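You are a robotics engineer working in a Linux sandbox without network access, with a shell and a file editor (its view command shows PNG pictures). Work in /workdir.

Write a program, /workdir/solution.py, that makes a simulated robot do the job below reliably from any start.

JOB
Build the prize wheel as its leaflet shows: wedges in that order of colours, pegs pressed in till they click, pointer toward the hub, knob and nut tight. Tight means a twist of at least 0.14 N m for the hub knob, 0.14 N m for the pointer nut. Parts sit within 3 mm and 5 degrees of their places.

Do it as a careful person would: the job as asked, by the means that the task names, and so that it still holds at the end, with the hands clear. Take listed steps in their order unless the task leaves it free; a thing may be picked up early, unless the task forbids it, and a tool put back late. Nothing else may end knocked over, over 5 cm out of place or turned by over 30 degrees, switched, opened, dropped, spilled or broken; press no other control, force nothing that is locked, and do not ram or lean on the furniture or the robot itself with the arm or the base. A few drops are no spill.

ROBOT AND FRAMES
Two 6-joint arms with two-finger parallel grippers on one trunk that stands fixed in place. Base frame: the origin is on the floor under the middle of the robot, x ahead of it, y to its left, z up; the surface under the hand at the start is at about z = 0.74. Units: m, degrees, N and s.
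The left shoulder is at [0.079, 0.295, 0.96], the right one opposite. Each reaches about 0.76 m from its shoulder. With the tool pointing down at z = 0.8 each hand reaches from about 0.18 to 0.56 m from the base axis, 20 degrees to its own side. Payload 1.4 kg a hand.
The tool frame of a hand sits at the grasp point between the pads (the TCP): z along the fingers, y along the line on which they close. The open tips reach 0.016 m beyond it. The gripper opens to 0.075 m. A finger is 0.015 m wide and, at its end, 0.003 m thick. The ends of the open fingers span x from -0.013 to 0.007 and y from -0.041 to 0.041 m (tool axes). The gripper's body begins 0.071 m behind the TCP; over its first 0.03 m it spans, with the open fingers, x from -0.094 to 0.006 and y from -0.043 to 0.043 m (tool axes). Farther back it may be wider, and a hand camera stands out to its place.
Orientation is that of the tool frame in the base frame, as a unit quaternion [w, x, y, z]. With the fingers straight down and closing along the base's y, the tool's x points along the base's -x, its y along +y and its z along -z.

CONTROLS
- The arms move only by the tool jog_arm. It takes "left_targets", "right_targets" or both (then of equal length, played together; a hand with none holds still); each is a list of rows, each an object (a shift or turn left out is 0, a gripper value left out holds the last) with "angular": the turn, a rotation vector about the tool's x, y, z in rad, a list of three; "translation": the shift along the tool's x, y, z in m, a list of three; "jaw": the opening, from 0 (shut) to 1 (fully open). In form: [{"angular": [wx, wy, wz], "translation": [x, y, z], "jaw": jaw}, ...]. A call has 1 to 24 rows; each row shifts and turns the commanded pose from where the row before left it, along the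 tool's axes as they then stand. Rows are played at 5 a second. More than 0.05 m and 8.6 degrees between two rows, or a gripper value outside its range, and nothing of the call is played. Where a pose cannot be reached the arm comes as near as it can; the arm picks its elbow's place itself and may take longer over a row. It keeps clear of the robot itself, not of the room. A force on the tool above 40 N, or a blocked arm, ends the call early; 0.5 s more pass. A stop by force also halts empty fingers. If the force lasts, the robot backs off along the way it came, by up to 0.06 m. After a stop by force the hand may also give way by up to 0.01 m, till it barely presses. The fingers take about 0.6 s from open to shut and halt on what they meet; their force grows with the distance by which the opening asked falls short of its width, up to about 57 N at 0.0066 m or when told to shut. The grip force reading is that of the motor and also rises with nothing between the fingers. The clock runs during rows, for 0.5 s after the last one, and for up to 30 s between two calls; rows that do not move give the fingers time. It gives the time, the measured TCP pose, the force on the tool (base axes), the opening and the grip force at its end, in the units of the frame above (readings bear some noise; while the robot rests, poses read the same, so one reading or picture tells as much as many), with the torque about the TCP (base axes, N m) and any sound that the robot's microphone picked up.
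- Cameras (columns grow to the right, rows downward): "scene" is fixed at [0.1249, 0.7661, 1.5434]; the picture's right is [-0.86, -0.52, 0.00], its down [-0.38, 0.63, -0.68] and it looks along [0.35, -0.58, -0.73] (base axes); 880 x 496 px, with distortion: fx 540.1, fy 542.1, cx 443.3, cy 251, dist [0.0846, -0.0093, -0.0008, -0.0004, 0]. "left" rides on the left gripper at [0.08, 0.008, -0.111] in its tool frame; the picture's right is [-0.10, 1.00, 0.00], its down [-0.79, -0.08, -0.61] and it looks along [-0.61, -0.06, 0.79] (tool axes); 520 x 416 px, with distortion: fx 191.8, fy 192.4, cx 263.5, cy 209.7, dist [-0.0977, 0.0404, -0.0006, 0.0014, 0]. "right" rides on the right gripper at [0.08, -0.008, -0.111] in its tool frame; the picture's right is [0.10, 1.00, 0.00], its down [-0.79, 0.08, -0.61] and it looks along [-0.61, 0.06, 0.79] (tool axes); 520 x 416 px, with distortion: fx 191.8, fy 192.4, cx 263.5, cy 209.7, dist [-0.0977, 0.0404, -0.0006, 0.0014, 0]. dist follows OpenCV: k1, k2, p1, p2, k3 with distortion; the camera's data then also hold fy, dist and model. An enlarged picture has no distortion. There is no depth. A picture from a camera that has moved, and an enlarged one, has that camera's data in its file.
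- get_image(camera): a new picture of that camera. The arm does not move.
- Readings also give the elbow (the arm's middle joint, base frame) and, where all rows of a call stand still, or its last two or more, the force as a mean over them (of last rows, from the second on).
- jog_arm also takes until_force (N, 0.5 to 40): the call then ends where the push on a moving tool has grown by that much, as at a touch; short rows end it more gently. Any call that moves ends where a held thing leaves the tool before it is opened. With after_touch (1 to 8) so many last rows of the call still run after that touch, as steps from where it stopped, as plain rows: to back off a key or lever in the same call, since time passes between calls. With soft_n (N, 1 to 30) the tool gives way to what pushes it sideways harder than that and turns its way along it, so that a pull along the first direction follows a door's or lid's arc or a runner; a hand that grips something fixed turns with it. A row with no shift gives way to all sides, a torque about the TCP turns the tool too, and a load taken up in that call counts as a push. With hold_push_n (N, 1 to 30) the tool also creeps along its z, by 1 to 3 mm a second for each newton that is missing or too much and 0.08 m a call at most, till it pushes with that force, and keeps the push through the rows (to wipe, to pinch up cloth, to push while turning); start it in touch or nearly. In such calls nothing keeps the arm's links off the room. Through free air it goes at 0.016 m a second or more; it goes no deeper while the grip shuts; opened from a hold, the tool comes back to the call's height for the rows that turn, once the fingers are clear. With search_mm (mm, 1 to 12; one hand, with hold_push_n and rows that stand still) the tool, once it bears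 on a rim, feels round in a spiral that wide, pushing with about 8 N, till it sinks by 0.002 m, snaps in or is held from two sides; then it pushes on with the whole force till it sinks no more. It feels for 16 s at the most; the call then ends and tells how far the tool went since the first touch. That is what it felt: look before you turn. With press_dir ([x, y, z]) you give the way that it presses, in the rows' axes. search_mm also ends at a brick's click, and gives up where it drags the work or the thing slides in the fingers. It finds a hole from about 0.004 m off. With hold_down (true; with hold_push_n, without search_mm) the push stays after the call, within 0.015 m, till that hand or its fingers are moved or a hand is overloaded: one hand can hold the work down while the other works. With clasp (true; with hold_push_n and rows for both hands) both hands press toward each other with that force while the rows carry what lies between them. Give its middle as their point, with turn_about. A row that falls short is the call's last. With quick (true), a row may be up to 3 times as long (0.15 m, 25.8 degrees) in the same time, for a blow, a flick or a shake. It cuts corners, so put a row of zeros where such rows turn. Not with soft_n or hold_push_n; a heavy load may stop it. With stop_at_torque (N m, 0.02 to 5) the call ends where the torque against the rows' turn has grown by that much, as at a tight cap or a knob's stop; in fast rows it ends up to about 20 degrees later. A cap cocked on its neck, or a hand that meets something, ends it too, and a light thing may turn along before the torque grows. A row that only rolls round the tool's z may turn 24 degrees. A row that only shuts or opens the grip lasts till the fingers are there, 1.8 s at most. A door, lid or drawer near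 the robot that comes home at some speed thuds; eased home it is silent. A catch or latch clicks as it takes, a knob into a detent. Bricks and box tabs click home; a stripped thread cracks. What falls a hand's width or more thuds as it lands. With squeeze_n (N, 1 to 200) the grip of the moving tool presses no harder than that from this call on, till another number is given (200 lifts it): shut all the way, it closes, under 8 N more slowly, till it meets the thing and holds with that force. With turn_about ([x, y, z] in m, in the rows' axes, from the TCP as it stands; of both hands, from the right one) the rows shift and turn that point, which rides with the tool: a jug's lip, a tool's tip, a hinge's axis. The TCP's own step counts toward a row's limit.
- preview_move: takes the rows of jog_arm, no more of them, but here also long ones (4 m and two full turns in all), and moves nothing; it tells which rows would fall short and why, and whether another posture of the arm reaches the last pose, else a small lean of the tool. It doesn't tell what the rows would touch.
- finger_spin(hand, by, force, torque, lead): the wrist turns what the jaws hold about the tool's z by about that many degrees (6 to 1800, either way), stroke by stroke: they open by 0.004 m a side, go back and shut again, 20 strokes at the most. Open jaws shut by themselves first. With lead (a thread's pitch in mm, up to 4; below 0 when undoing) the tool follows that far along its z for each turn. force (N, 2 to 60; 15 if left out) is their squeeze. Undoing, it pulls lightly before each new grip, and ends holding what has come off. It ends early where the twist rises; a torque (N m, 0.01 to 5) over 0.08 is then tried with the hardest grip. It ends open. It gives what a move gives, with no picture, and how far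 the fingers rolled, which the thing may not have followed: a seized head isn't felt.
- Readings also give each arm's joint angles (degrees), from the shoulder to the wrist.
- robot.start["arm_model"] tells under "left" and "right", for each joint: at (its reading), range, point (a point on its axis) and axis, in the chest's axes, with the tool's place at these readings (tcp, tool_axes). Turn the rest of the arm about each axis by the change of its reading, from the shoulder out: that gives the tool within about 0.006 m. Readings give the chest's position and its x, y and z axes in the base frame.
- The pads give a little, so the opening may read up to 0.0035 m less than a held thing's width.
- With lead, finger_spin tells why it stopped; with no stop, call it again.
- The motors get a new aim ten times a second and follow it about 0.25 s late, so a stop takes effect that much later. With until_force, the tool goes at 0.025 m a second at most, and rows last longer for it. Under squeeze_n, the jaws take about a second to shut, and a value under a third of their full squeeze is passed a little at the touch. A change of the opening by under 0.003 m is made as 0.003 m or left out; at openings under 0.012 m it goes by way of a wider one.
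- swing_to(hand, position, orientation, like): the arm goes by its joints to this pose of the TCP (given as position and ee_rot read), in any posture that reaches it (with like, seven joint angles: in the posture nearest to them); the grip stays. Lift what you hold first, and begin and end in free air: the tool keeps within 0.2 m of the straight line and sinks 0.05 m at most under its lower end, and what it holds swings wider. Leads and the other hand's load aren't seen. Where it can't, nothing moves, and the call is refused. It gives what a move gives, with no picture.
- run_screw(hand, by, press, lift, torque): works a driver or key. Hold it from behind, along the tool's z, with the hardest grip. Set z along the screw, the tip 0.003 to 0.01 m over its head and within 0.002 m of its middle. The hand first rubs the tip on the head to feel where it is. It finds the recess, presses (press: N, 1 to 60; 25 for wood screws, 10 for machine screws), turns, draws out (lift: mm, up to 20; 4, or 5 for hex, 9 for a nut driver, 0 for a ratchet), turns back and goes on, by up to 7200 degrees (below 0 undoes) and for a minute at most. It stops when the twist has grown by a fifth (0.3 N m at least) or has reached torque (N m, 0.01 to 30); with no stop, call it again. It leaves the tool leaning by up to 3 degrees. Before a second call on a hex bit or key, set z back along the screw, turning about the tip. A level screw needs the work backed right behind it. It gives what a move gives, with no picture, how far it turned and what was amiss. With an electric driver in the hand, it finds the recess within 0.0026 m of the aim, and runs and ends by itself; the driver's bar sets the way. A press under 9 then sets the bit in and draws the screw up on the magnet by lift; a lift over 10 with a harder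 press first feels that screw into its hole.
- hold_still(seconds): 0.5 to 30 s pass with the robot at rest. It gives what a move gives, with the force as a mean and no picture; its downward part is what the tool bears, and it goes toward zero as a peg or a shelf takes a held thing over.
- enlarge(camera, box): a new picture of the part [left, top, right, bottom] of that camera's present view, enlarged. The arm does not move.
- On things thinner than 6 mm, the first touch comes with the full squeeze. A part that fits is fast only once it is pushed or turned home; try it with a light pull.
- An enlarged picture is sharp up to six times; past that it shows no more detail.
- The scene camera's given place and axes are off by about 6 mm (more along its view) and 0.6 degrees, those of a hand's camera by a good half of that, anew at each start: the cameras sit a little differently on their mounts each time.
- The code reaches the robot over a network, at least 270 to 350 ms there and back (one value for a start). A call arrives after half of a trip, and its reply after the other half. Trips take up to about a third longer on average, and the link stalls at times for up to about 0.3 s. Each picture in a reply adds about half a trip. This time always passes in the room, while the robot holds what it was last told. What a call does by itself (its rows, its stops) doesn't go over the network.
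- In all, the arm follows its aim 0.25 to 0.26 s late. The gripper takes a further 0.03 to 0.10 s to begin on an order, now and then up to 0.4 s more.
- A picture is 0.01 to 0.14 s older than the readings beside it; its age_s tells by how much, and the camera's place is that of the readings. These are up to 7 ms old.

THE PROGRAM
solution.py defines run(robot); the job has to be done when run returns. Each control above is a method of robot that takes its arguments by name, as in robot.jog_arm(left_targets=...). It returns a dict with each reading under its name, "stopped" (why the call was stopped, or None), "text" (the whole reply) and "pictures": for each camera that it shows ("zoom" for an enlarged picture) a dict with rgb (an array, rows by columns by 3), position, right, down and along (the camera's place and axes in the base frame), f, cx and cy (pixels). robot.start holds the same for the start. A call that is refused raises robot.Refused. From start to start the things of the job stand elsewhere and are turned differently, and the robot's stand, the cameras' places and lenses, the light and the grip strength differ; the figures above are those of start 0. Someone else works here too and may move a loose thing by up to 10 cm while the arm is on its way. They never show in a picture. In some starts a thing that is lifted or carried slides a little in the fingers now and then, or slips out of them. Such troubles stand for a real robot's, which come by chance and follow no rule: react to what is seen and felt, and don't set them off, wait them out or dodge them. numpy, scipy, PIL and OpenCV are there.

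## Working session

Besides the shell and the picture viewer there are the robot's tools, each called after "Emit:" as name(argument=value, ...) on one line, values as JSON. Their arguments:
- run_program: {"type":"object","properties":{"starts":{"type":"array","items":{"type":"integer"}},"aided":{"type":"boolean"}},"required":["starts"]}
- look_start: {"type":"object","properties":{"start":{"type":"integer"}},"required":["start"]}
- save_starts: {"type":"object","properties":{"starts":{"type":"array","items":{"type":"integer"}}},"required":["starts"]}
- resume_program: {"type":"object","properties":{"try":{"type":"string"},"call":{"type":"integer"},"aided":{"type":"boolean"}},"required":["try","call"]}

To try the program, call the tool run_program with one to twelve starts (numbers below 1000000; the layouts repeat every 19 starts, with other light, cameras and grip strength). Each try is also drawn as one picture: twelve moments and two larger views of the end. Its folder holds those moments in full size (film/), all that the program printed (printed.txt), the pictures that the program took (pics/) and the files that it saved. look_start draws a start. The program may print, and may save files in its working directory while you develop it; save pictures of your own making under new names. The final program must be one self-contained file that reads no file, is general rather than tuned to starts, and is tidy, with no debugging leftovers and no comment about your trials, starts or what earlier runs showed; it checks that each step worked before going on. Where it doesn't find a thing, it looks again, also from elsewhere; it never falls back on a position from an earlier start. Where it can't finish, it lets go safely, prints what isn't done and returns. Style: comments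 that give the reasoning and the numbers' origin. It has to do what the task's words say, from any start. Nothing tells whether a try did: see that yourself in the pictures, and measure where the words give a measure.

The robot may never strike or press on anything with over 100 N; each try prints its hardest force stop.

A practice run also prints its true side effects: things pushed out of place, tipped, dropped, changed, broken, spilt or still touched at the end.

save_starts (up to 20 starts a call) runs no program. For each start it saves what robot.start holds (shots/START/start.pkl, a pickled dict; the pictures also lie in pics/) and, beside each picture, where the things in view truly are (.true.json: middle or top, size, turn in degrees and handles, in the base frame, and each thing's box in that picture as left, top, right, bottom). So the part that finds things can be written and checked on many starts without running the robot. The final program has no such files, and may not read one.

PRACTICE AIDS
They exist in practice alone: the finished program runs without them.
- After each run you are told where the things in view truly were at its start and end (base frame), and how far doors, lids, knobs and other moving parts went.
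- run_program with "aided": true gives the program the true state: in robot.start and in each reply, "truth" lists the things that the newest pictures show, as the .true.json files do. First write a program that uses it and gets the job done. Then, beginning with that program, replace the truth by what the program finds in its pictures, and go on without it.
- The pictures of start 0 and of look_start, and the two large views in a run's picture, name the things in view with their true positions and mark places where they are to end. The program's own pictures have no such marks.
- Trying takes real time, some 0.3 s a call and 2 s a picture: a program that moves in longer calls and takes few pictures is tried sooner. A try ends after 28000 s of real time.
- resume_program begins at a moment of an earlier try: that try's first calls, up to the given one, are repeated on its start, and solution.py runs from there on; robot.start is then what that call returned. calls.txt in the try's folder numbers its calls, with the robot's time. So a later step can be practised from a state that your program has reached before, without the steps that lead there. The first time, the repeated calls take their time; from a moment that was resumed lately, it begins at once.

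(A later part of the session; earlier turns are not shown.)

```bash
cd /workdir; cat dev/src/00_head.py dev/src/10_chain.py dev/src/20_arm.py
```

```text
"""Builds the prize wheel of the leaflet with two soft arms and their hand cameras."""
import collections
import functools
import itertools

import cv2
import numpy as np
import scipy.ndimage
import scipy.sparse
import scipy.sparse.csgraph
from scipy.spatial import ConvexHull
from scipy.spatial.transform import Rotation

MM = 1e-3
DEG = np.pi / 180
UP = np.array([0.0, 0.0, 1.0])
SIDES = ("left", "right")


class Trouble(Exception):
    """A step went wrong in a way that a fresh look and another attempt may mend."""


# ---------------------------------------------------------------------------------------------
# Frames. A pose is a 4 x 4 matrix; most helpers also take stacks of them.
# ---------------------------------------------------------------------------------------------

def turn(axis, angle):
    """Pose that turns by angle about x, y or z (axis 0, 1 or 2)."""
    angle = np.asarray(angle, float)
    pose = np.tile(np.eye(4), angle.shape + (1, 1))
    i, j = (axis + 1) % 3, (axis + 2) % 3
    pose[..., i, i] = pose[..., j, j] = np.cos(angle)
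    pose[..., j, i] = np.sin(angle)
    pose[..., i, j] = -np.sin(angle)
    return pose


def shift(x=0.0, y=0.0, z=0.0):
    offset = np.stack(np.broadcast_arrays(x, y, z), -1)
    pose = np.tile(np.eye(4), offset.shape[:-1] + (1, 1))
    pose[..., :3, 3] = offset
    return pose


def upright(point, yaw=0.0):
    point = np.asarray(point, float)
    return shift(point[..., 0], point[..., 1], point[..., 2]) @ turn(2, yaw)


def rigid(rotation_vector, offset):
    pose = shift(*offset)
    pose[:3, :3] = Rotation.from_rotvec(rotation_vector).as_matrix()
    return pose


def nudged(pose, step):
    """The pose turned about its own origin by step[:3] and shifted by step[3:], in base axes."""
    result = rigid(step[:3], pose[:3, 3] + step[3:])
    result[:3, :3] = result[:3, :3] @ pose[:3, :3]
    return result


def difference(pose, other):
    """The step that nudges other into pose."""
    spin = Rotation.from_matrix(pose[:3, :3] @ other[:3, :3].T).as_rotvec()
    return np.r_[spin, pose[:3, 3] - other[:3, 3]]


def inverse(pose):
    return np.linalg.inv(pose)


def carry(pose, points):
    return points @ np.swapaxes(pose[..., :3, :3], -1, -2) + pose[..., None, :3, 3]


def place_of(pose):
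    return pose[..., :3, 3]


def yaw_of(pose):
    return np.arctan2(pose[..., 1, 0], pose[..., 0, 0])


def lean_of(pose):
    return np.arccos(np.clip(pose[..., 2, 2], -1, 1))


def wrap(angle, period=2 * np.pi):
    return (angle + period / 2) % period - period / 2


def length(vectors):
    return np.sqrt(np.einsum("...i,...i->...", vectors, vectors))


def unit(vectors):
    return vectors / np.maximum(length(vectors), 1e-12)[..., None]


def apart(a, b):
    """Distance of two points as seen from above."""
    return length(np.asarray(a)[..., :2] - np.asarray(b)[..., :2])


def cross_matrix(vectors):
    return np.cross(np.eye(3), vectors[..., None, :])


def hand_pose(point, heading, tilt):
    """Tool at point, fingers down, then tilted so that they point forward along heading."""
    return upright(point, heading) @ turn(1, np.pi - np.asarray(tilt))
# ---------------------------------------------------------------------------------------------
# The arm's geometry
# ---------------------------------------------------------------------------------------------

class Chain:
    """Closed-form kinematics of one arm, with its lengths taken from robot.start["arm_model"].

    Joints: heading, shoulder, elbow, wrist pitch, wrist swing, roll. They are signed alike for both
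    arms (the readings are mirrored), and the swing is zero when the hand is straight.
    Poses are given in the table's frame, whose z is zero on the table; seat is the base frame in it.
    """

    seat = shift(z=-0.74)

    def __init__(self, start, side):
        model = start["arm_model"][side]
        point, axis = np.array(model["point"]), np.array(model["axis"])
        chest = np.array(start["chest position"])
        self.mirror = axis[0, 2]
        self.base = chest + [point[0, 0], point[0, 1], point[1, 2]]
        self.shoulder = apart(point[1], point[0])
        self.upper = length(point[3] - point[1])
        forearm = point[4] - point[3]
        self.fore = length(forearm)
        self.crook = (model["at"][1] + model["at"][3]) * DEG - np.arccos(forearm[2] / self.fore)
        wrist = point[5] + axis[5] * np.dot(point[6] - point[5], axis[5])
        self.wrist = length(wrist - point[4])
        self.tool = np.array(model["tool_axes"]) @ (model["tcp"] - wrist)
        self.limits = np.sort([self.signed(ends) for ends in np.transpose(model["range"])], axis=0)
        tool = shift(*(chest + model["tcp"]))
        tool[:3, :3] = Rotation.from_matrix(np.transpose(model["tool_axes"])).as_matrix()
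        self.mount = inverse(tool) @ camera_pose(start["pictures"][side])

    def signed(self, readings):
        a = np.asarray(readings) * DEG
        return np.array([self.mirror * a[0], a[1], a[3], a[4],
                         self.mirror * (a[5] - np.pi / 2), self.mirror * a[6]])

    def links(self, q):
        """The frame of each joint, and last that of the tool."""
        q = np.moveaxis(np.asarray(q), -1, 0)
        steps = (self.seat @ shift(*self.base) @ turn(2, q[0]), shift(self.shoulder) @ turn(1, q[1]),
                 shift(z=self.upper) @ turn(1, q[2] - self.crook),
                 shift(z=self.fore) @ turn(1, q[3] + self.crook),
                 shift(z=self.wrist) @ turn(0, q[4]), turn(2, q[5]), shift(*self.tool))
        return list(itertools.accumulate(steps, np.matmul))

    def pose(self, q):
        return self.links(q)[-1]

    def jacobian(self, q, point):
        """Rows: turn and shift of a point that rides on the hand; columns: joints."""
        frames = self.links(q)
        axes = np.array([frame[:3, k] for frame, k in zip(frames, (2, 1, 1, 1, 0, 2))])
        arms = point - np.array([place_of(frame) for frame in frames[:6]])
        return np.hstack([axes, np.cross(axes, arms)]).T

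    def joints(self, pose, least_bend=0.0):
        """Elbow-up joints for a pose; one beyond its reach is pointed at, with the least bend."""
        pose = inverse(self.seat) @ pose
        centre = place_of(pose) - pose[..., :3, :3] @ self.tool - self.base
        heading = np.arctan2(centre[..., 1], centre[..., 0])
        local = turn(2, -heading) @ pose
        pitch = np.arctan2(local[..., 0, 2], local[..., 2, 2]) % (2 * np.pi)
        out = length(centre[..., :2]) - self.shoulder - self.wrist * np.sin(pitch)
        high = centre[..., 2] - self.wrist * np.cos(pitch)
        cosine = (out ** 2 + high ** 2 - self.upper ** 2 - self.fore ** 2) / (2 * self.upper * self.fore)
        bend = np.arccos(np.clip(cosine, -1, np.cos(least_bend)))
        shoulder = np.arctan2(out, high) - np.arctan2(self.fore * np.sin(bend),
                                                      self.upper + self.fore * np.cos(bend))
        elbow = bend + self.crook
        return np.stack([heading, shoulder, elbow, pitch - shoulder - elbow,
                         -np.arcsin(np.clip(local[..., 1, 2], -1, 1)),
                         np.arctan2(local[..., 1, 0], local[..., 1, 1])], -1)

    def steps(self, start, end, stride):
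        """Joint angles along the way, at most stride apart (a turn of 8 degrees counts as 45 mm)."""
        poses = self.pose(np.linspace(start, end, 9))
        moves = np.array([difference(b, a) for a, b in zip(poses, poses[1:])])
        far = 8 * max(length(moves[:, 3:]).max(), length(moves[:, :3]).max() * 45 * MM / (8 * DEG))
        return np.linspace(start, end, int(far / stride) + 2)[1:]

    def slack(self, q):
        """Angle left to the nearest joint limit. An elbow within 12 degrees of straight counts as
        at its limit: there a millimetre of reach takes a whole degree."""
        room = np.minimum(q - self.limits[0], self.limits[1] - q).min(-1)
        return np.minimum(room, q[..., 2] - self.crook - 12 * DEG)


def camera_pose(picture):
    pose = shift(*picture["position"])
    axes = np.transpose([picture["right"], picture["down"], picture["along"]])
    pose[:3, :3] = Rotation.from_matrix(axes).as_matrix()
    return pose
# ---------------------------------------------------------------------------------------------
# One arm: where it truly is, and how to get it somewhere in spite of its friction
# ---------------------------------------------------------------------------------------------

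# Joint properties, heading to roll, measured on this robot by slow ramps and by pressing on the table.
STIFFNESS = np.array([80.0, 80, 80, 10, 10, 10])                      # N m per rad
DRAG = np.array([0.2, 0.75, 0.55, 0.38, 0.4, 0.38]) * DEG           # lag behind a steady command
BACKLASH = np.array([0.135, 0.025, 0.01, 0.02, 0.04, 0.035]) * DEG    # half the play the motor misses
# Unknown at each start: six joint zeros, the camera's turn and shift on its mount, two wrist sags.
FLAW_SPREAD = np.r_[[1.5 * DEG] * 6, [0.5 * DEG] * 3, [3 * MM] * 3, [0.2 * DEG] * 2]
SAG = np.array([0.5, 0.75]) * DEG          # droop of wrist pitch and swing with the hand held level
FULL_GAP = 0.075
ROW_GRAIN = np.array([[0.01 * DEG], [0.1 * MM]])
# Just enough to break each joint loose; shoulder and elbow go opposite ways, which moves the hand least.
# The heading joint is left out: after a shake there is no telling where it stands within its play.
SHAKE = np.outer(np.r_[np.linspace(2, 0.5, 11) * (-1) ** np.arange(11), 0], [0, 1, -0.7, -0.45, 0.45, 0.4]) * DEG


class Arm:
    """Keeps the commanded pose, the motor angles and the calibration of one arm."""

    def __init__(self, robot, side):
        self.robot, self.side = robot, side
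        self.chain = Chain(robot.start, side)
        self.lens = robot.start["pictures"][side]
        self.flaws = np.zeros(len(FLAW_SPREAD))
        self.play = np.zeros(6)      # where the links stand within their backlash
        self.trim = np.zeros(6)      # learnt turn and shift by which the hand sags under its command
        self.tip = np.zeros(3)       # the point of the hand, or of its load, that has to be exact
        self.motors = None
        self.table_shade = None
        self.heard = ""
        self.shunned = []            # joint angles at which something went wrong
        self.take_reading(robot.start)
        self.command = self.read_pose

    def take_reading(self, reply):
        value = {key[len(self.side) + 1:]: v for key, v in reply.items() if key.startswith(self.side)}
        self.reply, self.gap = reply, value["finger_gap"]
        self.heard += reply.get("heard") or ""
        if reply.get("heard") or reply.get("stopped"): note('HEARD/STOP', reply.get("heard"), reply.get("stopped"))  # dev
        self.force, self.moment = np.array(value["contact_force"]), np.array(value["moment"])
        self.read_pose = shift(*value["position"])
        self.read_pose[:3, :3] = Rotation.from_quat(np.roll(value["ee_rot"], -1)).as_matrix()
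        self.read_pose = self.chain.seat @ self.read_pose
        # Angles, position and orientation are each rounded; weighted together they are finer.
        q = self.chain.signed(value["joint angles"])
        pose = self.chain.pose(q)
        weight = 1 / np.r_[[0.05 * DEG] * 3, [0.1 * MM] * 3, [0.04 * DEG] * 6]
        system = np.vstack([self.chain.jacobian(q, place_of(pose)), np.eye(6)])
        misfit = np.r_[difference(self.read_pose, pose), np.zeros(6)]
        q = q + np.linalg.lstsq(system * weight[:, None], misfit * weight, rcond=None)[0]
        if self.motors is not None:
            self.play = np.clip(self.play - (q - self.motors), -BACKLASH, BACKLASH)
        self.motors = q

    def bend(self, q, flaws=None):
        """True joint angles less the motors' readings, backlash apart."""
        flaws = self.flaws if flaws is None else flaws
        pitch = q[1] + q[2] + q[3]
        lever = np.array([np.sin(pitch), np.cos(pitch) * np.sin(q[4])])
        return flaws[:6] + np.r_[0, 0, 0, (SAG + flaws[12:]) * lever, 0]

    @property
    def joints(self):
        return self.motors + self.play + self.bend(self.motors)

    @property
    def pose(self):
        return self.chain.pose(self.joints)

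    @property
    def berth(self):
        """Where the hand waits, out of the other one's way."""
        side = np.sign(self.chain.base[1])
        return hand_pose([0.25, 0.42 * side, 0.25], 0.3 * side, 0.0)

    def mount(self, flaws=None):
        flaws = self.flaws if flaws is None else flaws
        return self.chain.mount @ rigid(flaws[6:9], flaws[9:12])

    def reseat(self, correction):
        self.chain.seat, self.command = correction @ self.chain.seat, correction @ self.command

    def slack(self, q):
        return np.minimum(self.chain.slack(q), self.chain.slack(q - self.flaws[:6]))

    def aim(self, q, way=0.0):
        """The command that leaves the true joints at q when they arrive moving this way (-1 to 1)."""
        return q - self.bend(q) + way * (DRAG + BACKLASH) - (1 - np.abs(way)) * self.play

    def send(self, commands, jaw=None, **options):
        """Plays commanded joint angles, a row each (more where the step is too long for one)."""
        rows, last = [], self.command
        for pose in self.chain.pose(np.array(commands)):
            step = difference(nudged(pose, self.trim), last)
            count = int(max(length(step[3:]) / 0.048, length(step[:3]) / (8.3 * DEG))) + 1
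            for _ in range(count):
                # The robot rounds each row to 0.01 degrees and 0.1 mm, which would add up unnoticed.
                angular, translation = np.round(step.reshape(2, 3) @ last[:3, :3] / count / ROW_GRAIN) * ROW_GRAIN
                rows.append({"angular": angular.tolist(), "translation": translation.tolist()})
                last = last @ rigid(angular, translation)
        if jaw is not None:    # a row that does nothing but move the fingers lasts till they are there
            rows += [{}] * ("squeeze_n" in options)
            rows[-1 if "squeeze_n" in options else 0]["jaw"] = float(np.clip(jaw / FULL_GAP, 0, 1))
        for first in range(0, len(rows), 24):
            self.take_reading(self.robot.jog_arm(**{self.side + "_targets": rows[first:first + 24]},
                                                 **options))
            if self.reply["stopped"] or "out of reach" in self.reply["text"]:
                note('TEXT', [line for line in self.reply["text"].splitlines() if not line.startswith(("left_", "right_", "chest"))])  # dev
                self.command = self.read_pose
                raise Trouble(f"the {self.side} arm was stopped: {self.reply['stopped'] or 'out of reach'}")
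        self.command = last

    def line(self, start, end, stride):
        """Joint angles along the straight line between two tool poses, held within the limits."""
        step = difference(end, start)
        shares = np.linspace(0, 1, int(max(length(step[3:]), 0.2 * length(step[:3])) / stride) + 2)
        q = self.chain.joints(np.array([nudged(start, step * share) for share in shares[1:]]), 12 * DEG)
        return np.clip(q, *(self.chain.limits + [[3 * DEG], [-3 * DEG]]))

    def sweep(self, waypoints, jaw=None):
        """Through these true joint angles at travelling speed."""
        commands = [self.aim(self.joints)]
        for q in waypoints:
            commands += list(self.chain.steps(commands[-1], self.aim(q), 40 * MM))
        # The last row is split and repeated, so that the arm is at rest when the call ends.
        commands[-1:] = [0.3 * commands[-2] + 0.7 * commands[-1], commands[-1], commands[-1]]
        self.send(commands[1:], jaw)

    def spare_heading(self, path):
        """The same places for the tip, with the heading joint left where it is if the wrist can
        make up for that. Its play is 2 mm at the hand, and does no harm as long as it rests."""
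        stay = self.joints[0] - path[:, :1]
        if np.abs(stay).max() > 0.7 * DEG:
            return path
        effect = self.chain.jacobian(path[-1], carry(self.chain.pose(path[-1]), self.tip[None])[0])
        effect[:3] *= 0.01
        return path + stay * np.r_[1, -np.linalg.lstsq(effect[:, 1:], effect[:, 0], rcond=None)[0]]

    def give(self, push):
        """How far the joints yield when the tip pushes down with this force."""
        return -push * self.chain.jacobian(self.joints, carry(self.pose, self.tip[None])[0])[5] / STIFFNESS

    def glide(self, pose, stride=7 * MM, push=0.0, **options):
        """Along a straight line; each command leads its joint by as much as friction holds it back."""
        path = np.vstack([self.joints, self.spare_heading(self.line(self.pose, pose, stride))])
        path[1:] += self.give(push)
        way = np.clip((path[-1] - path[0]) / (0.5 * DEG), -1, 1)
        path = [*path[1:-1], *(path[-1] + share * (path[-2] - path[-1]) for share in (0.5, 0.2, 0))]
        self.send([self.aim(q, way) for q in path], **options)
        note('  glide', way, (path[-1] - self.joints) / DEG, level=2)  # dev

    def follow(self, poses, push=0.0):
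        """Through tool poses a row apart, on a curve along which joints may change their direction."""
        path = self.chain.joints(poses)
        way = np.clip(np.gradient(path, axis=0) / (0.08 * DEG), -1, 1)
        self.send([self.aim(q + self.give(push), w) for q, w in zip(path, way)])

    def settle(self, pose, tolerance):
        """Brings the tip over its place. Stuck joints move only in jumps of some 3 mm, but a fading
        shake leaves each within 0.15 degrees or so of where its motor pulls it."""
        for gain in (0.85, 0.6, 0.4, 0.4, 0.3, 0.3):
            q = self.spare_heading(self.chain.joints(pose)[None])[0]
            self.send(self.aim(q, np.eye(6)[0] * np.sign(np.round(q[0] - self.joints[0], 4))) + SHAKE)
            sag = difference(self.chain.pose(np.r_[(self.joints[0] + q[0]) / 2, q[1:]]), self.pose)
            limit = np.repeat([4 * DEG, 25 * MM], 3)
            self.trim = np.clip(self.trim + gain * sag, -limit, limit)
            miss = (carry(self.pose, self.tip[None]) - carry(pose, self.tip[None]))[0]
            note('settle', miss / MM, 'trim', self.trim[:3] / DEG, self.trim[3:] / MM, level=1 + (tolerance > .005))  # dev
            if length(miss[:2]) < tolerance and abs(miss[2]) < 1.5 * MM + tolerance:
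                return

    def grip(self, gap, squeeze=200):
        """Opens or shuts the fingers, with the arm's springs let down so that it does not jump."""
        self.send([self.aim(self.joints)], jaw=gap, squeeze_n=squeeze)

    def picture(self, around=None):
        """The whole view, or an enlargement of the part of it that holds these points."""
        if around is None:
            raw = self.robot.get_image(camera=self.side)["pictures"][self.side]
        else:
            pixels = Picture(self.lens, self.pose @ self.mount()).project(around)
            size = np.array(self.lens["rgb"].shape[1::-1])
            low, high = np.clip([pixels.min(0), pixels.max(0)], 0, size)
            # Past six times an enlargement shows no more detail.
            half = size / 2 * np.clip(((high - low) / size).max(), 1 / 6, 1)
            middle = np.clip((low + high) / 2, half, size - half)
            box = [int(v) for v in np.r_[middle - half, middle + half]]
            raw = self.robot.enlarge(camera=self.side, box=box)["pictures"]["zoom"]
        picture = Picture(raw, None)
        picture.arm, picture.play, picture.gap = self, self.play, self.gap
        picture.motors = self.chain.joints(self.chain.seat @ camera_pose(raw) @ inverse(self.chain.mount))
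        picture.locate()
        return picture


class Picture:
    """A picture with its lens and the calibrated place of its camera."""

    def __init__(self, raw, pose):
        self.rgb, self.pose = np.asarray(raw["rgb"]), pose
        self.focal = np.array([raw["f"], raw.get("fy", raw["f"])])
        self.centre = np.array([raw["cx"], raw["cy"]]) - 0.5    # OpenCV counts from pixel middles
        self.distortion = np.array(raw.get("dist", np.zeros(5)), float)
        self.size = np.array(self.rgb.shape[1::-1])

    def locate(self, extra=0.0):
        self.joints = self.motors + self.play + self.arm.bend(self.motors) + extra
        self.tool = self.arm.chain.pose(self.joints)
        self.pose = self.tool @ self.arm.mount()

    @property
    def hand(self):
        return hand_shape(round(self.gap / MM))

    def slopes(self):
        """Along columns and rows, of each colour; the root evens out dark and bright parts."""
        tone = cv2.GaussianBlur(np.sqrt(self.rgb.astype(np.float32) + 8), (0, 0), 0.9)
        return [cv2.Sobel(tone, cv2.CV_32F, 1 - k, k, scale=1 / 8) for k in (0, 1)]

    def labels(self):
        return colour_labels(self)

    def project(self, points):
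        local = (points - place_of(self.pose)) @ self.pose[:3, :3]
        flat = local[..., :2] / np.maximum(local[..., 2:], 1e-3)
        if self.distortion.any():
            k1, k2, p1, p2, _ = self.distortion
            flat = np.clip(flat, -3, 3)
            x, y = flat[..., 0], flat[..., 1]
            r2 = x * x + y * y
            radial = 1 + k1 * r2 + k2 * r2 * r2
            flat = np.stack([x * radial + 2 * p1 * x * y + p2 * (r2 + 2 * x * x),
                             y * radial + p1 * (r2 + 2 * y * y) + 2 * p2 * x * y], -1)
        return flat * self.focal + self.centre

    def undistort(self, pixels):
        flat = ((np.asarray(pixels, float) - self.centre) / self.focal).reshape(-1, 1, 2)
        until = (cv2.TERM_CRITERIA_COUNT, 30, 0)
        return cv2.undistortPointsIter(flat, np.eye(3), self.distortion, None, None, until)[:, 0]

    def rays(self, pixels):
        flat = self.undistort(pixels)
        return unit(np.c_[flat, np.ones(len(flat))]) @ self.pose[:3, :3].T

    def on_level(self, pixels, height):
        rays, eye = self.rays(pixels), place_of(self.pose)
        return eye + rays * (height - eye[2]) / np.minimum(rays[:, 2:], -1e-3)

    def shows(self, pixels, border=2):
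        return ((pixels >= border) & (pixels <= self.size - 1 - border)).all(-1)
```

```bash
cd /workdir; cat dev/src/40_shapes.py dev/src/42_parts.py dev/src/44_kinds.py dev/src/55_bench.py
```

```text
# ---------------------------------------------------------------------------------------------
# Shapes, as unions of convex solids. They serve both for seeing and for keeping clear.
# ---------------------------------------------------------------------------------------------

def along_lines(starts, ends, spacing):
    """Points spread along line segments, and for each the number of its segment."""
    counts = np.maximum(np.rint(length(ends - starts) / spacing), 1).astype(int)
    line = np.repeat(np.arange(len(counts)), counts)
    share = (np.arange(len(line)) - np.repeat(np.cumsum(counts) - counts, counts) + 0.5) / counts[line]
    return starts[line] + share[:, None] * (ends - starts)[line], line


class Solid:
    """The convex hull of corners given in millimetres."""

    def __init__(self, corners, drawn=True):
        hull = ConvexHull(np.asarray(corners, float) * MM)
        self.corners, self.drawn = hull.points[hull.vertices], drawn
        self.planes = hull.equations[np.unique(hull.equations.round(5), axis=0, return_index=True)[1]]
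        face, corner = np.nonzero(hull.neighbors > np.arange(len(hull.simplices))[:, None])
        ends = hull.points[hull.simplices[face[:, None], (corner[:, None] + [1, 2]) % 3]]
        normals = hull.equations[np.c_[face, hull.neighbors[face, corner]], :3]
        bent = (normals[:, 0] * normals[:, 1]).sum(1) < 1 - 1e-6
        self.edges = np.concatenate([ends, normals], 1)[bent]    # start, end, two face normals

    def distance(self, points):
        """Negative inside; outside it errs on the small side."""
        return (points @ self.planes[:, :3].T + self.planes[:, 3]).max(-1)

    def hides(self, points, eye, margin):
        """Whether the solid, grown by margin, lies between each point and the eye."""
        outside = points @ self.planes[:, :3].T + self.planes[:, 3] - margin
        rate = (eye - points) @ self.planes[:, :3].T
        crossing = -outside / np.where(np.abs(rate) < 1e-12, 1e-12, rate)
        enters = np.where(rate < 0, crossing, 0).max(1, initial=0)
        return enters < np.where(rate >= 0, crossing, 1).min(1, initial=1)


class Shape:
    """Solids, and the rims of holes in their top faces (closed lines, in millimetres)."""

    def __init__(self, solids, rims=()):
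        self.solids = solids
        self.corners = np.vstack([solid.corners for solid in solids])
        self.size = length(np.ptp(self.corners, axis=0))
        self.rims = [np.asarray(rim, float) * MM for rim in rims]

    def outline(self):
        """Points on every line that may show: place, direction, normals of the two faces, length."""
        lines = [solid.edges for solid in self.solids if solid.drawn]
        owner = np.repeat([k for k, solid in enumerate(self.solids) if solid.drawn], list(map(len, lines)))
        for rim in self.rims:
            ends = np.stack([rim, np.roll(rim, 1, axis=0)], 1)
            lines.append(np.concatenate([ends, np.tile([UP, [0, 0, 0]], (len(rim), 1, 1))], 1))
        lines = np.vstack(lines)
        owner = np.r_[owner, np.full(len(lines) - len(owner), -1)]
        points, line = along_lines(lines[:, 0], lines[:, 1], np.clip(self.size / 70, 0.7 * MM, 2 * MM))
        keep = np.ones(len(points), bool)
        for k, solid in enumerate(self.solids):    # seams within the union do not show
            keep &= (solid.distance(points) > 0.05 * MM) | (owner[line] == k) | (owner[line] < 0)
        line = line[keep]
        return points[keep], unit(lines[line, 1] - lines[line, 0]), lines[line, 2:]

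    def visible_outline(self, eye):
        """Points and directions of the silhouette and of the sharp edges, for an eye in own axes."""
        points, directions, normals = self.outline
        facing = np.einsum("nkj,nj->nk", normals, unit(eye - points))
        sharp = (normals[:, 0] * normals[:, 1]).sum(1) < np.cos(55 * DEG)
        keep = (facing.max(1) > 0) & (sharp | (facing.min(1) < 0))
        points, directions = points[keep], directions[keep]
        keep = ~self.hides(points, eye, -0.1 * MM)
        return points[keep], directions[keep]

    def hides(self, points, eye, margin):
        return np.any([solid.hides(points, eye, margin) for solid in self.solids], axis=0)

    def distance(self, points):
        return np.min([solid.distance(points) for solid in self.solids], axis=0)


def joined(parts):
    """The shape of several parts that move as one, in the axes of the first."""
    members = [(part.shape, inverse(parts[0].pose) @ part.pose) for part in parts]
    return Shape([Solid(carry(pose, solid.corners) / MM) for shape, pose in members for solid in shape.solids],
                 [carry(pose, rim) / MM for shape, pose in members for rim in shape.rims])


def circle(radius, z, x=0.0, y=0.0, sides=32):
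    angle = np.arange(sides) * 2 * np.pi / sides
    return np.c_[x + radius * np.cos(angle), y + radius * np.sin(angle), np.full(sides, z)]


def lathe(*profile, x=0.0, sides=32, drawn=True):
    """Solid of revolution from (radius, height) pairs."""
    return Solid(np.vstack([circle(radius, z, x, 0.0, sides) for radius, z in profile]), drawn)


def mirrored(half, *heights):
    """Corners of an outline that is symmetric about x, at each height."""
    return np.array([[x, sign * y, z] for z in heights for sign in (1, -1) for x, y in half[::sign]])
# The parts, measured in enlarged pictures. Each has its origin under the middle of its hole.
def ring(radius, bore, height):
    return Shape([lathe((radius, 0), (radius, height), sides=48)], [circle(bore, height)])


def sixfold(corners):
    return [carry(turn(2, k * 60 * DEG), np.asarray(corners, float)) for k in range(6)]


BEARING = ring(16, 5.45, 12)
COLLAR = ring(12, 5.45, 10)
POST = ring(10.5, 6.05, 60)
RIB = carry(turn(2, 30 * DEG), mirrored([(30, 0.45), (79, 0.45)], 12, 17))
DISC = Shape([lathe((80, 0), (80, 12), sides=96), lathe((14, 12), (14, 32)), *map(Solid, sixfold(RIB))],
             [circle(5.3, 32)] + sixfold(circle(4.3, 12, x=62)))
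WEDGE = Shape([Solid(mirrored([(-32, 15.3), (8.1, 38.4), (13.6, 26), (16.9, 13.2), (18, 0)], 0, 12))],
              [circle(4.8, 12)])
PEG = Shape([lathe((2.6, 0), (4, 2.6), (4, 22)), lathe((7, 21), (7, 34), (6.6, 35.5), (5.5, 36.6), (4, 37))])
POINTER = Shape([Solid(mirrored([(-50, 0), (-22, 14)], 0, 10)), Solid(mirrored([(-23, 8.1), (10, 8.1)], 0, 10))],
                [mirrored([(-4.4, 4.4), (4.4, 4.4)], 10)])
KNOB = Shape([lathe((9, 0), (9, 14)), lathe((15.2, 13), (15.2, 23.3), (9.1, 28.5), sides=10)],
             [circle(9.1, 28.5, sides=10), circle(15.2, 23.3, sides=10)])
NUT = Shape([lathe((7, 0), (7, 8)), lathe((10.5, 7), (10.5, 19.5))], [circle(3.2, 19.5)])

# The stand has its origin under the axle and its x toward the square rod.
ROD_X = 102.5
STAND_PLATE = np.array([(-70, 48), (-68.1, 55), (-63, 60.1), (-56, 62), (65.1, 62), (69.7, 61.2), (73.8, 58.9),
                        (116.8, 24.5), (120.6, 19.6), (122, 13.6)])
STAND = Shape([Solid(np.vstack([mirrored(STAND_PLATE, 2.5, 18.5),
                                mirrored(STAND_PLATE * [0.984, 0.976] + [0.4, 0], 20)])),
               lathe((5, 20), (5, 73.5), (4.1, 74.5), sides=24), lathe((3.8, 73.5), (3.8, 82.5), (3, 84.5), sides=24),
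               Solid(np.vstack([mirrored([(ROD_X - 4, 4), (ROD_X + 4, 4)], 20, 86.7),
                                mirrored([(ROD_X - 3, 3), (ROD_X + 3, 3)], 88.5)])),
               lathe((2.8, 87.5), (2.8, 98.5), (2, 100), x=ROD_X, sides=24)],
              [mirrored(STAND_PLATE * [0.995, 0.993] + [0.1, 0], 19.5)])
# The room that the whole takes up when it is built.
FINISHED = Shape(STAND.solids + [lathe((80, 30), (80, 57)), lathe((69, 57), (69, 73)), lathe((16, 57), (16, 104)),
                                 lathe((11, 20), (11, 110), x=ROD_X)])


def box(x, y, z):
    return Solid(list(itertools.product(x, y, z)))


@functools.lru_cache(maxsize=None)
def hand_shape(gap_mm):
    """The hand in tool axes, measured in the other hand's pictures. The fingers come first."""
    # Sections of a finger: z, x of its slanting edge, thickness.
    sections = [(16, -4.5, 3), (-10, -29, 7.7), (-36, -54, 17.5), (-48, -72, 23), (-66, -72, 25)]
    fingers = [Solid([(x, sign * (gap_mm / 2 + y), z) for z, edge, thick in pair
                      for x in (edge, 7.5) for y in (-0.5, thick - 0.5)])
               for pair in zip(sections, sections[1:]) for sign in (1, -1)]
    return Shape(fingers + [box((-98, -70), (-gap_mm / 2 - 25, gap_mm / 2 + 25), (-50, -66)),
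                            box((-100, 8), (-47, 47), (-64, -110)), lathe((30, -92), (30, -205), x=-44, sides=12)])


# What the hand's camera cannot see of the hand: itself, its bracket and the wrist motor.
HAND_BACK = [box((72, 102), (-22, 22), (-103, -134)), box((8, 75), (-12, 12), (-112, -134)),
             box((-140, -44), (-32, 32), (-135, -200))]
class Rest:
    """A way of lying on the table, and the places where the fingers can take the part then.

    A bite is (x, y, height of the fingertips, width, headings), in millimetres and degrees in the
    axes of the table under the part; the fingers close across the heading.
    """

    BITE_POINT = 9 * MM    # so far beyond the TCP the pads' overlap with a flat part is centred
    TILTS = (-28, -20, -10, 0, 8, 16, 24, 31, 37, 42)

    def __init__(self, bites, pose=None, tilts=TILTS):
        self.upright, self.pose = pose is None, np.eye(4) if pose is None else pose
        x, y, tip, width, heading, tilt = np.transpose(
            [(*np.multiply(bite[:4], MM), heading * DEG, tilt * DEG)
             for bite in bites for heading in bite[4] for tilt in tilts])
        corners = np.array([[7.3, 15.5], [-4.5, 16]]) * MM - [0, self.BITE_POINT]
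        drop = (corners @ [np.sin(tilt), np.cos(tilt)]).max(0)
        tools = hand_pose(np.c_[x, y, tip + drop], heading, tilt) @ shift(z=-self.BITE_POINT)
        self.grips, self.widths = inverse(self.pose) @ tools, width    # the tool in the part's axes


def lying(height, middle, slope=0.0):
    """A round part on its side: the point this far up its axis is at that height."""
    return shift(z=height * MM) @ turn(1, (90 + slope) * DEG) @ shift(z=-middle * MM)


class Part:
    """One piece of the kit. period is the turn about its z that maps it onto itself (0: any)."""

    def __init__(self, name, shape, colour, period, rests):
        self.name, self.shape, self.colour, self.period, self.rests = name, shape, colour, period, rests
        self.pose = None       # where it is, or None while that is not known or it is held
        self.rest = rests[0]
        self.fitted = False    # whether it is in its place on the stand
        self.fast = False      # whether a peg has clicked, or a thread is tight
        self.last_seen = None

    def lose(self, place=None):
        self.last_seen = place_of(self.pose) if place is None else place
        self.pose, self.fitted, self.fast = None, False, False

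    @property
    def done(self):
        return self.fitted and (self.fast or self.shape not in (PEG, KNOB, NUT))

    @property
    def footing(self):
        """The upright frame on the floor under it."""
        up = self.rest.pose[2, :3]
        # A round part on its side may have rolled; that makes no difference.
        spin = 0.0 if self.rest.upright else np.arctan2(*self.pose[2, 1::-1]) - np.arctan2(up[1], up[0])
        frame = self.pose @ turn(2, spin) @ inverse(self.rest.pose)
        return upright(place_of(frame), yaw_of(frame))

    def lay(self, pose):
        """Takes this pose, without the small errors that would have it lean or sink into the table."""
        self.pose = pose
        square = self.footing @ self.rest.pose
        if square[:3, 2] @ pose[:3, 2] > np.cos(3 * DEG):
            self.pose = shift(z=-min(self.footing[2, 3], 0.0)) @ square


# From the leaflet's view from above, anticlockwise, beginning under the pointer.
WEDGE_COLOURS = ("red", "yellow", "blue", "orange", "green", "purple")
AROUND, ALONG = range(0, 360, 15), (0, 180)
# A peg in its hole. At these tilts the soft wrist stands straight over the fingertips.
PEG_HEAD = Rest([(0, 0, 26, 14, AROUND)], tilts=(9, 15))
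TURNING = Rest([(0, 0, 10, 29, AROUND)], tilts=(0,))    # stands for knob and nut where only the reach counts


def kit():
    """The parts, with the ways in which each can lie on the table, the usual one first."""

    def round_grip(tip, width):
        return Rest([(0, 0, tip, width, AROUND)])

    # A wedge is taken between its inner edge and its arc, or between a side and the far corner.
    wedge = [Rest([(-7, 0, 4.5, 50, (90, 270)), (-8.5, -9.6, 2.5, 66.6, (30, 210)),
                   (-8.5, 9.6, 2.5, 66.6, (150, 330))])]
    peg = [Rest([(10.5, 0, 2, 14, ALONG)], lying(7, 18.5))]
    parts = [Part("stand", STAND, "navy", 360 * DEG, [round_grip(42, 10)]),
             Part("bearing", BEARING, "white", 0, [round_grip(2.5, 32)]),
             Part("disc", DISC, "white", 60 * DEG, [round_grip(19, 28)])]
    parts += [Part(colour + " wedge", WEDGE, colour, 360 * DEG, wedge) for colour in WEDGE_COLOURS]
    parts += [Part(f"peg {k + 1}", PEG, "white", 0, peg) for k in range(6)]
    parts += [Part("collar", COLLAR, "yellow", 0, [round_grip(2.5, 24)]),
              Part("knob", KNOB, "red", 0, [round_grip(11, 29)]),
              Part("post", POST, "black", 0, [round_grip(42, 21), Rest([(16, 0, 3, 21, ALONG)], lying(10.5, 30))]),
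              Part("pointer", POINTER, "red", 360 * DEG, [Rest([(-4, 0, 2.5, 16.2, ALONG)])]),
              Part("nut", NUT, "black", 0, [round_grip(7, 21)])]
    return {part.name: part for part in parts}
# ---------------------------------------------------------------------------------------------
# What stands in the way, as heights over the table
# ---------------------------------------------------------------------------------------------

def table_and_fixtures(pictures, parts):
    """Which cells are table, and how high the things on it are that do not belong to the kit."""
    shares = colour_shares(pictures, 0.0, parts)
    bare = scipy.ndimage.binary_opening(shares[0] > 0.5, iterations=2)
    blobs = scipy.ndimage.label(bare)[0]
    bare = blobs == np.bincount(blobs[bare]).argmax()
    # The top is a rectangle; its near edge gives the direction.
    columns = np.nonzero(bare.sum(0) > 25)[0]
    edge = CELLS[bare.argmax(0)[columns], columns]
    along_x, along_y = cv2.fitLine(np.float32(edge / MM), cv2.DIST_L1, 0, 0.01, 0.001)[:2, 0]
    depth, side = CELLS @ [1, -along_x / along_y], CELLS @ [along_x / along_y, 1]
    front = np.median(edge @ [1, -along_x / along_y])
    left, right = np.percentile(side[bare], [99.8, 0.2])
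    inside = np.minimum(depth - front, np.minimum(left - side, side - right))
    solid = scipy.ndimage.binary_opening((shares[1:].sum(0) > 0.7) & (inside > 8 * MM), iterations=3)
    solid = scipy.ndimage.binary_closing(np.pad(solid, 5, "edge"), iterations=4)[5:-5, 5:-5]
    # A thing ends where the views see bare table past it ...
    heights, below = np.zeros(MAP_SIZE, np.float32), solid
    for low, high in itertools.pairwise(np.array([0, 16, 21, 27, 35, 50, 75, 110, 300]) * MM):
        below = below & (colour_shares(pictures, low)[0] < 0.4) if low else below
        heights[below] = high
    # ... which none does past the leaflet, but that leans back by 37 degrees.
    run = np.cumsum(solid, 0)
    run = (run - np.maximum.accumulate(run * ~solid, 0)) * CELL
    heights = np.minimum(scipy.ndimage.grey_closing(heights, 21) * solid, 16 * MM + 1.5 * run).astype(np.float32)
    heights[CELLS[..., 0] < 0.19] = 0.17    # the plate that carries the arms
    return inside, heights


def skin(solids, spacing):
    """Points spread over the surfaces of these solids."""
    points = []
    for solid in solids:
        ends = zip(solid.corners.min(0), solid.corners.max(0))
        grid = np.stack(np.meshgrid(*(np.arange(low, high, spacing) for low, high in ends)), -1).reshape(-1, 3)
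        depth = solid.distance(grid)
        points += [solid.corners, along_lines(solid.edges[:, 0], solid.edges[:, 1], spacing)[0],
                   grid[(depth < 1e-6) & (depth > -spacing)]]
    points = np.vstack(points)
    return points[np.unique(np.rint(points / (0.6 * spacing)), axis=0, return_index=True)[1]]


@functools.lru_cache(maxsize=None)
def hand_skin(gap_mm):
    """Points on the hand, each with its rank: the farther from the tips, the more room it gets."""
    solids = hand_shape(gap_mm).solids
    groups = skin(solids[:2], 3 * MM), skin(solids[2:8], 6 * MM), skin(solids[8:] + HAND_BACK, 12 * MM)
    return np.vstack(groups), np.repeat([0, 1, 2], list(map(len, groups)))


class Obstacles:
    """Whatever is clear of these heights can also go straight up."""

    # Room beside and under the hand, by ease and by rank. The last is for travelling, when the soft
    # wrist trails the other joints by up to 15 mm.
    ROOM = np.array([(2, 0.5), (4, 1.5), (8, 6), (14, 11), (25, 20)]) * MM
    LAYER = np.array([(0, 1, 2), (1, 2, 3), (4, 4, 4)])

    def __init__(self, fixtures, parts):
        self.heights = np.max([fixtures] + [plan_of(part.shape, part.pose) for part in parts], axis=0)
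        self.layers = np.array([grown(self.heights, beside) + under for beside, under in self.ROOM])

    def clears(self, tools, gap, ease=0, load=None):
        """For each tool pose, whether the hand is clear. ease: 0 barely, 1 well, 2 for travelling."""
        points, rank = hand_skin(2 * round(gap / 2 / MM))
        if load is not None:
            points, rank = np.vstack([points, load]), np.r_[rank, np.zeros(len(load), int)]
        places = carry(tools, points)
        return (places[..., 2] > self.layers[(self.LAYER[ease, rank], *cell_of(places))]).all(-1)
```

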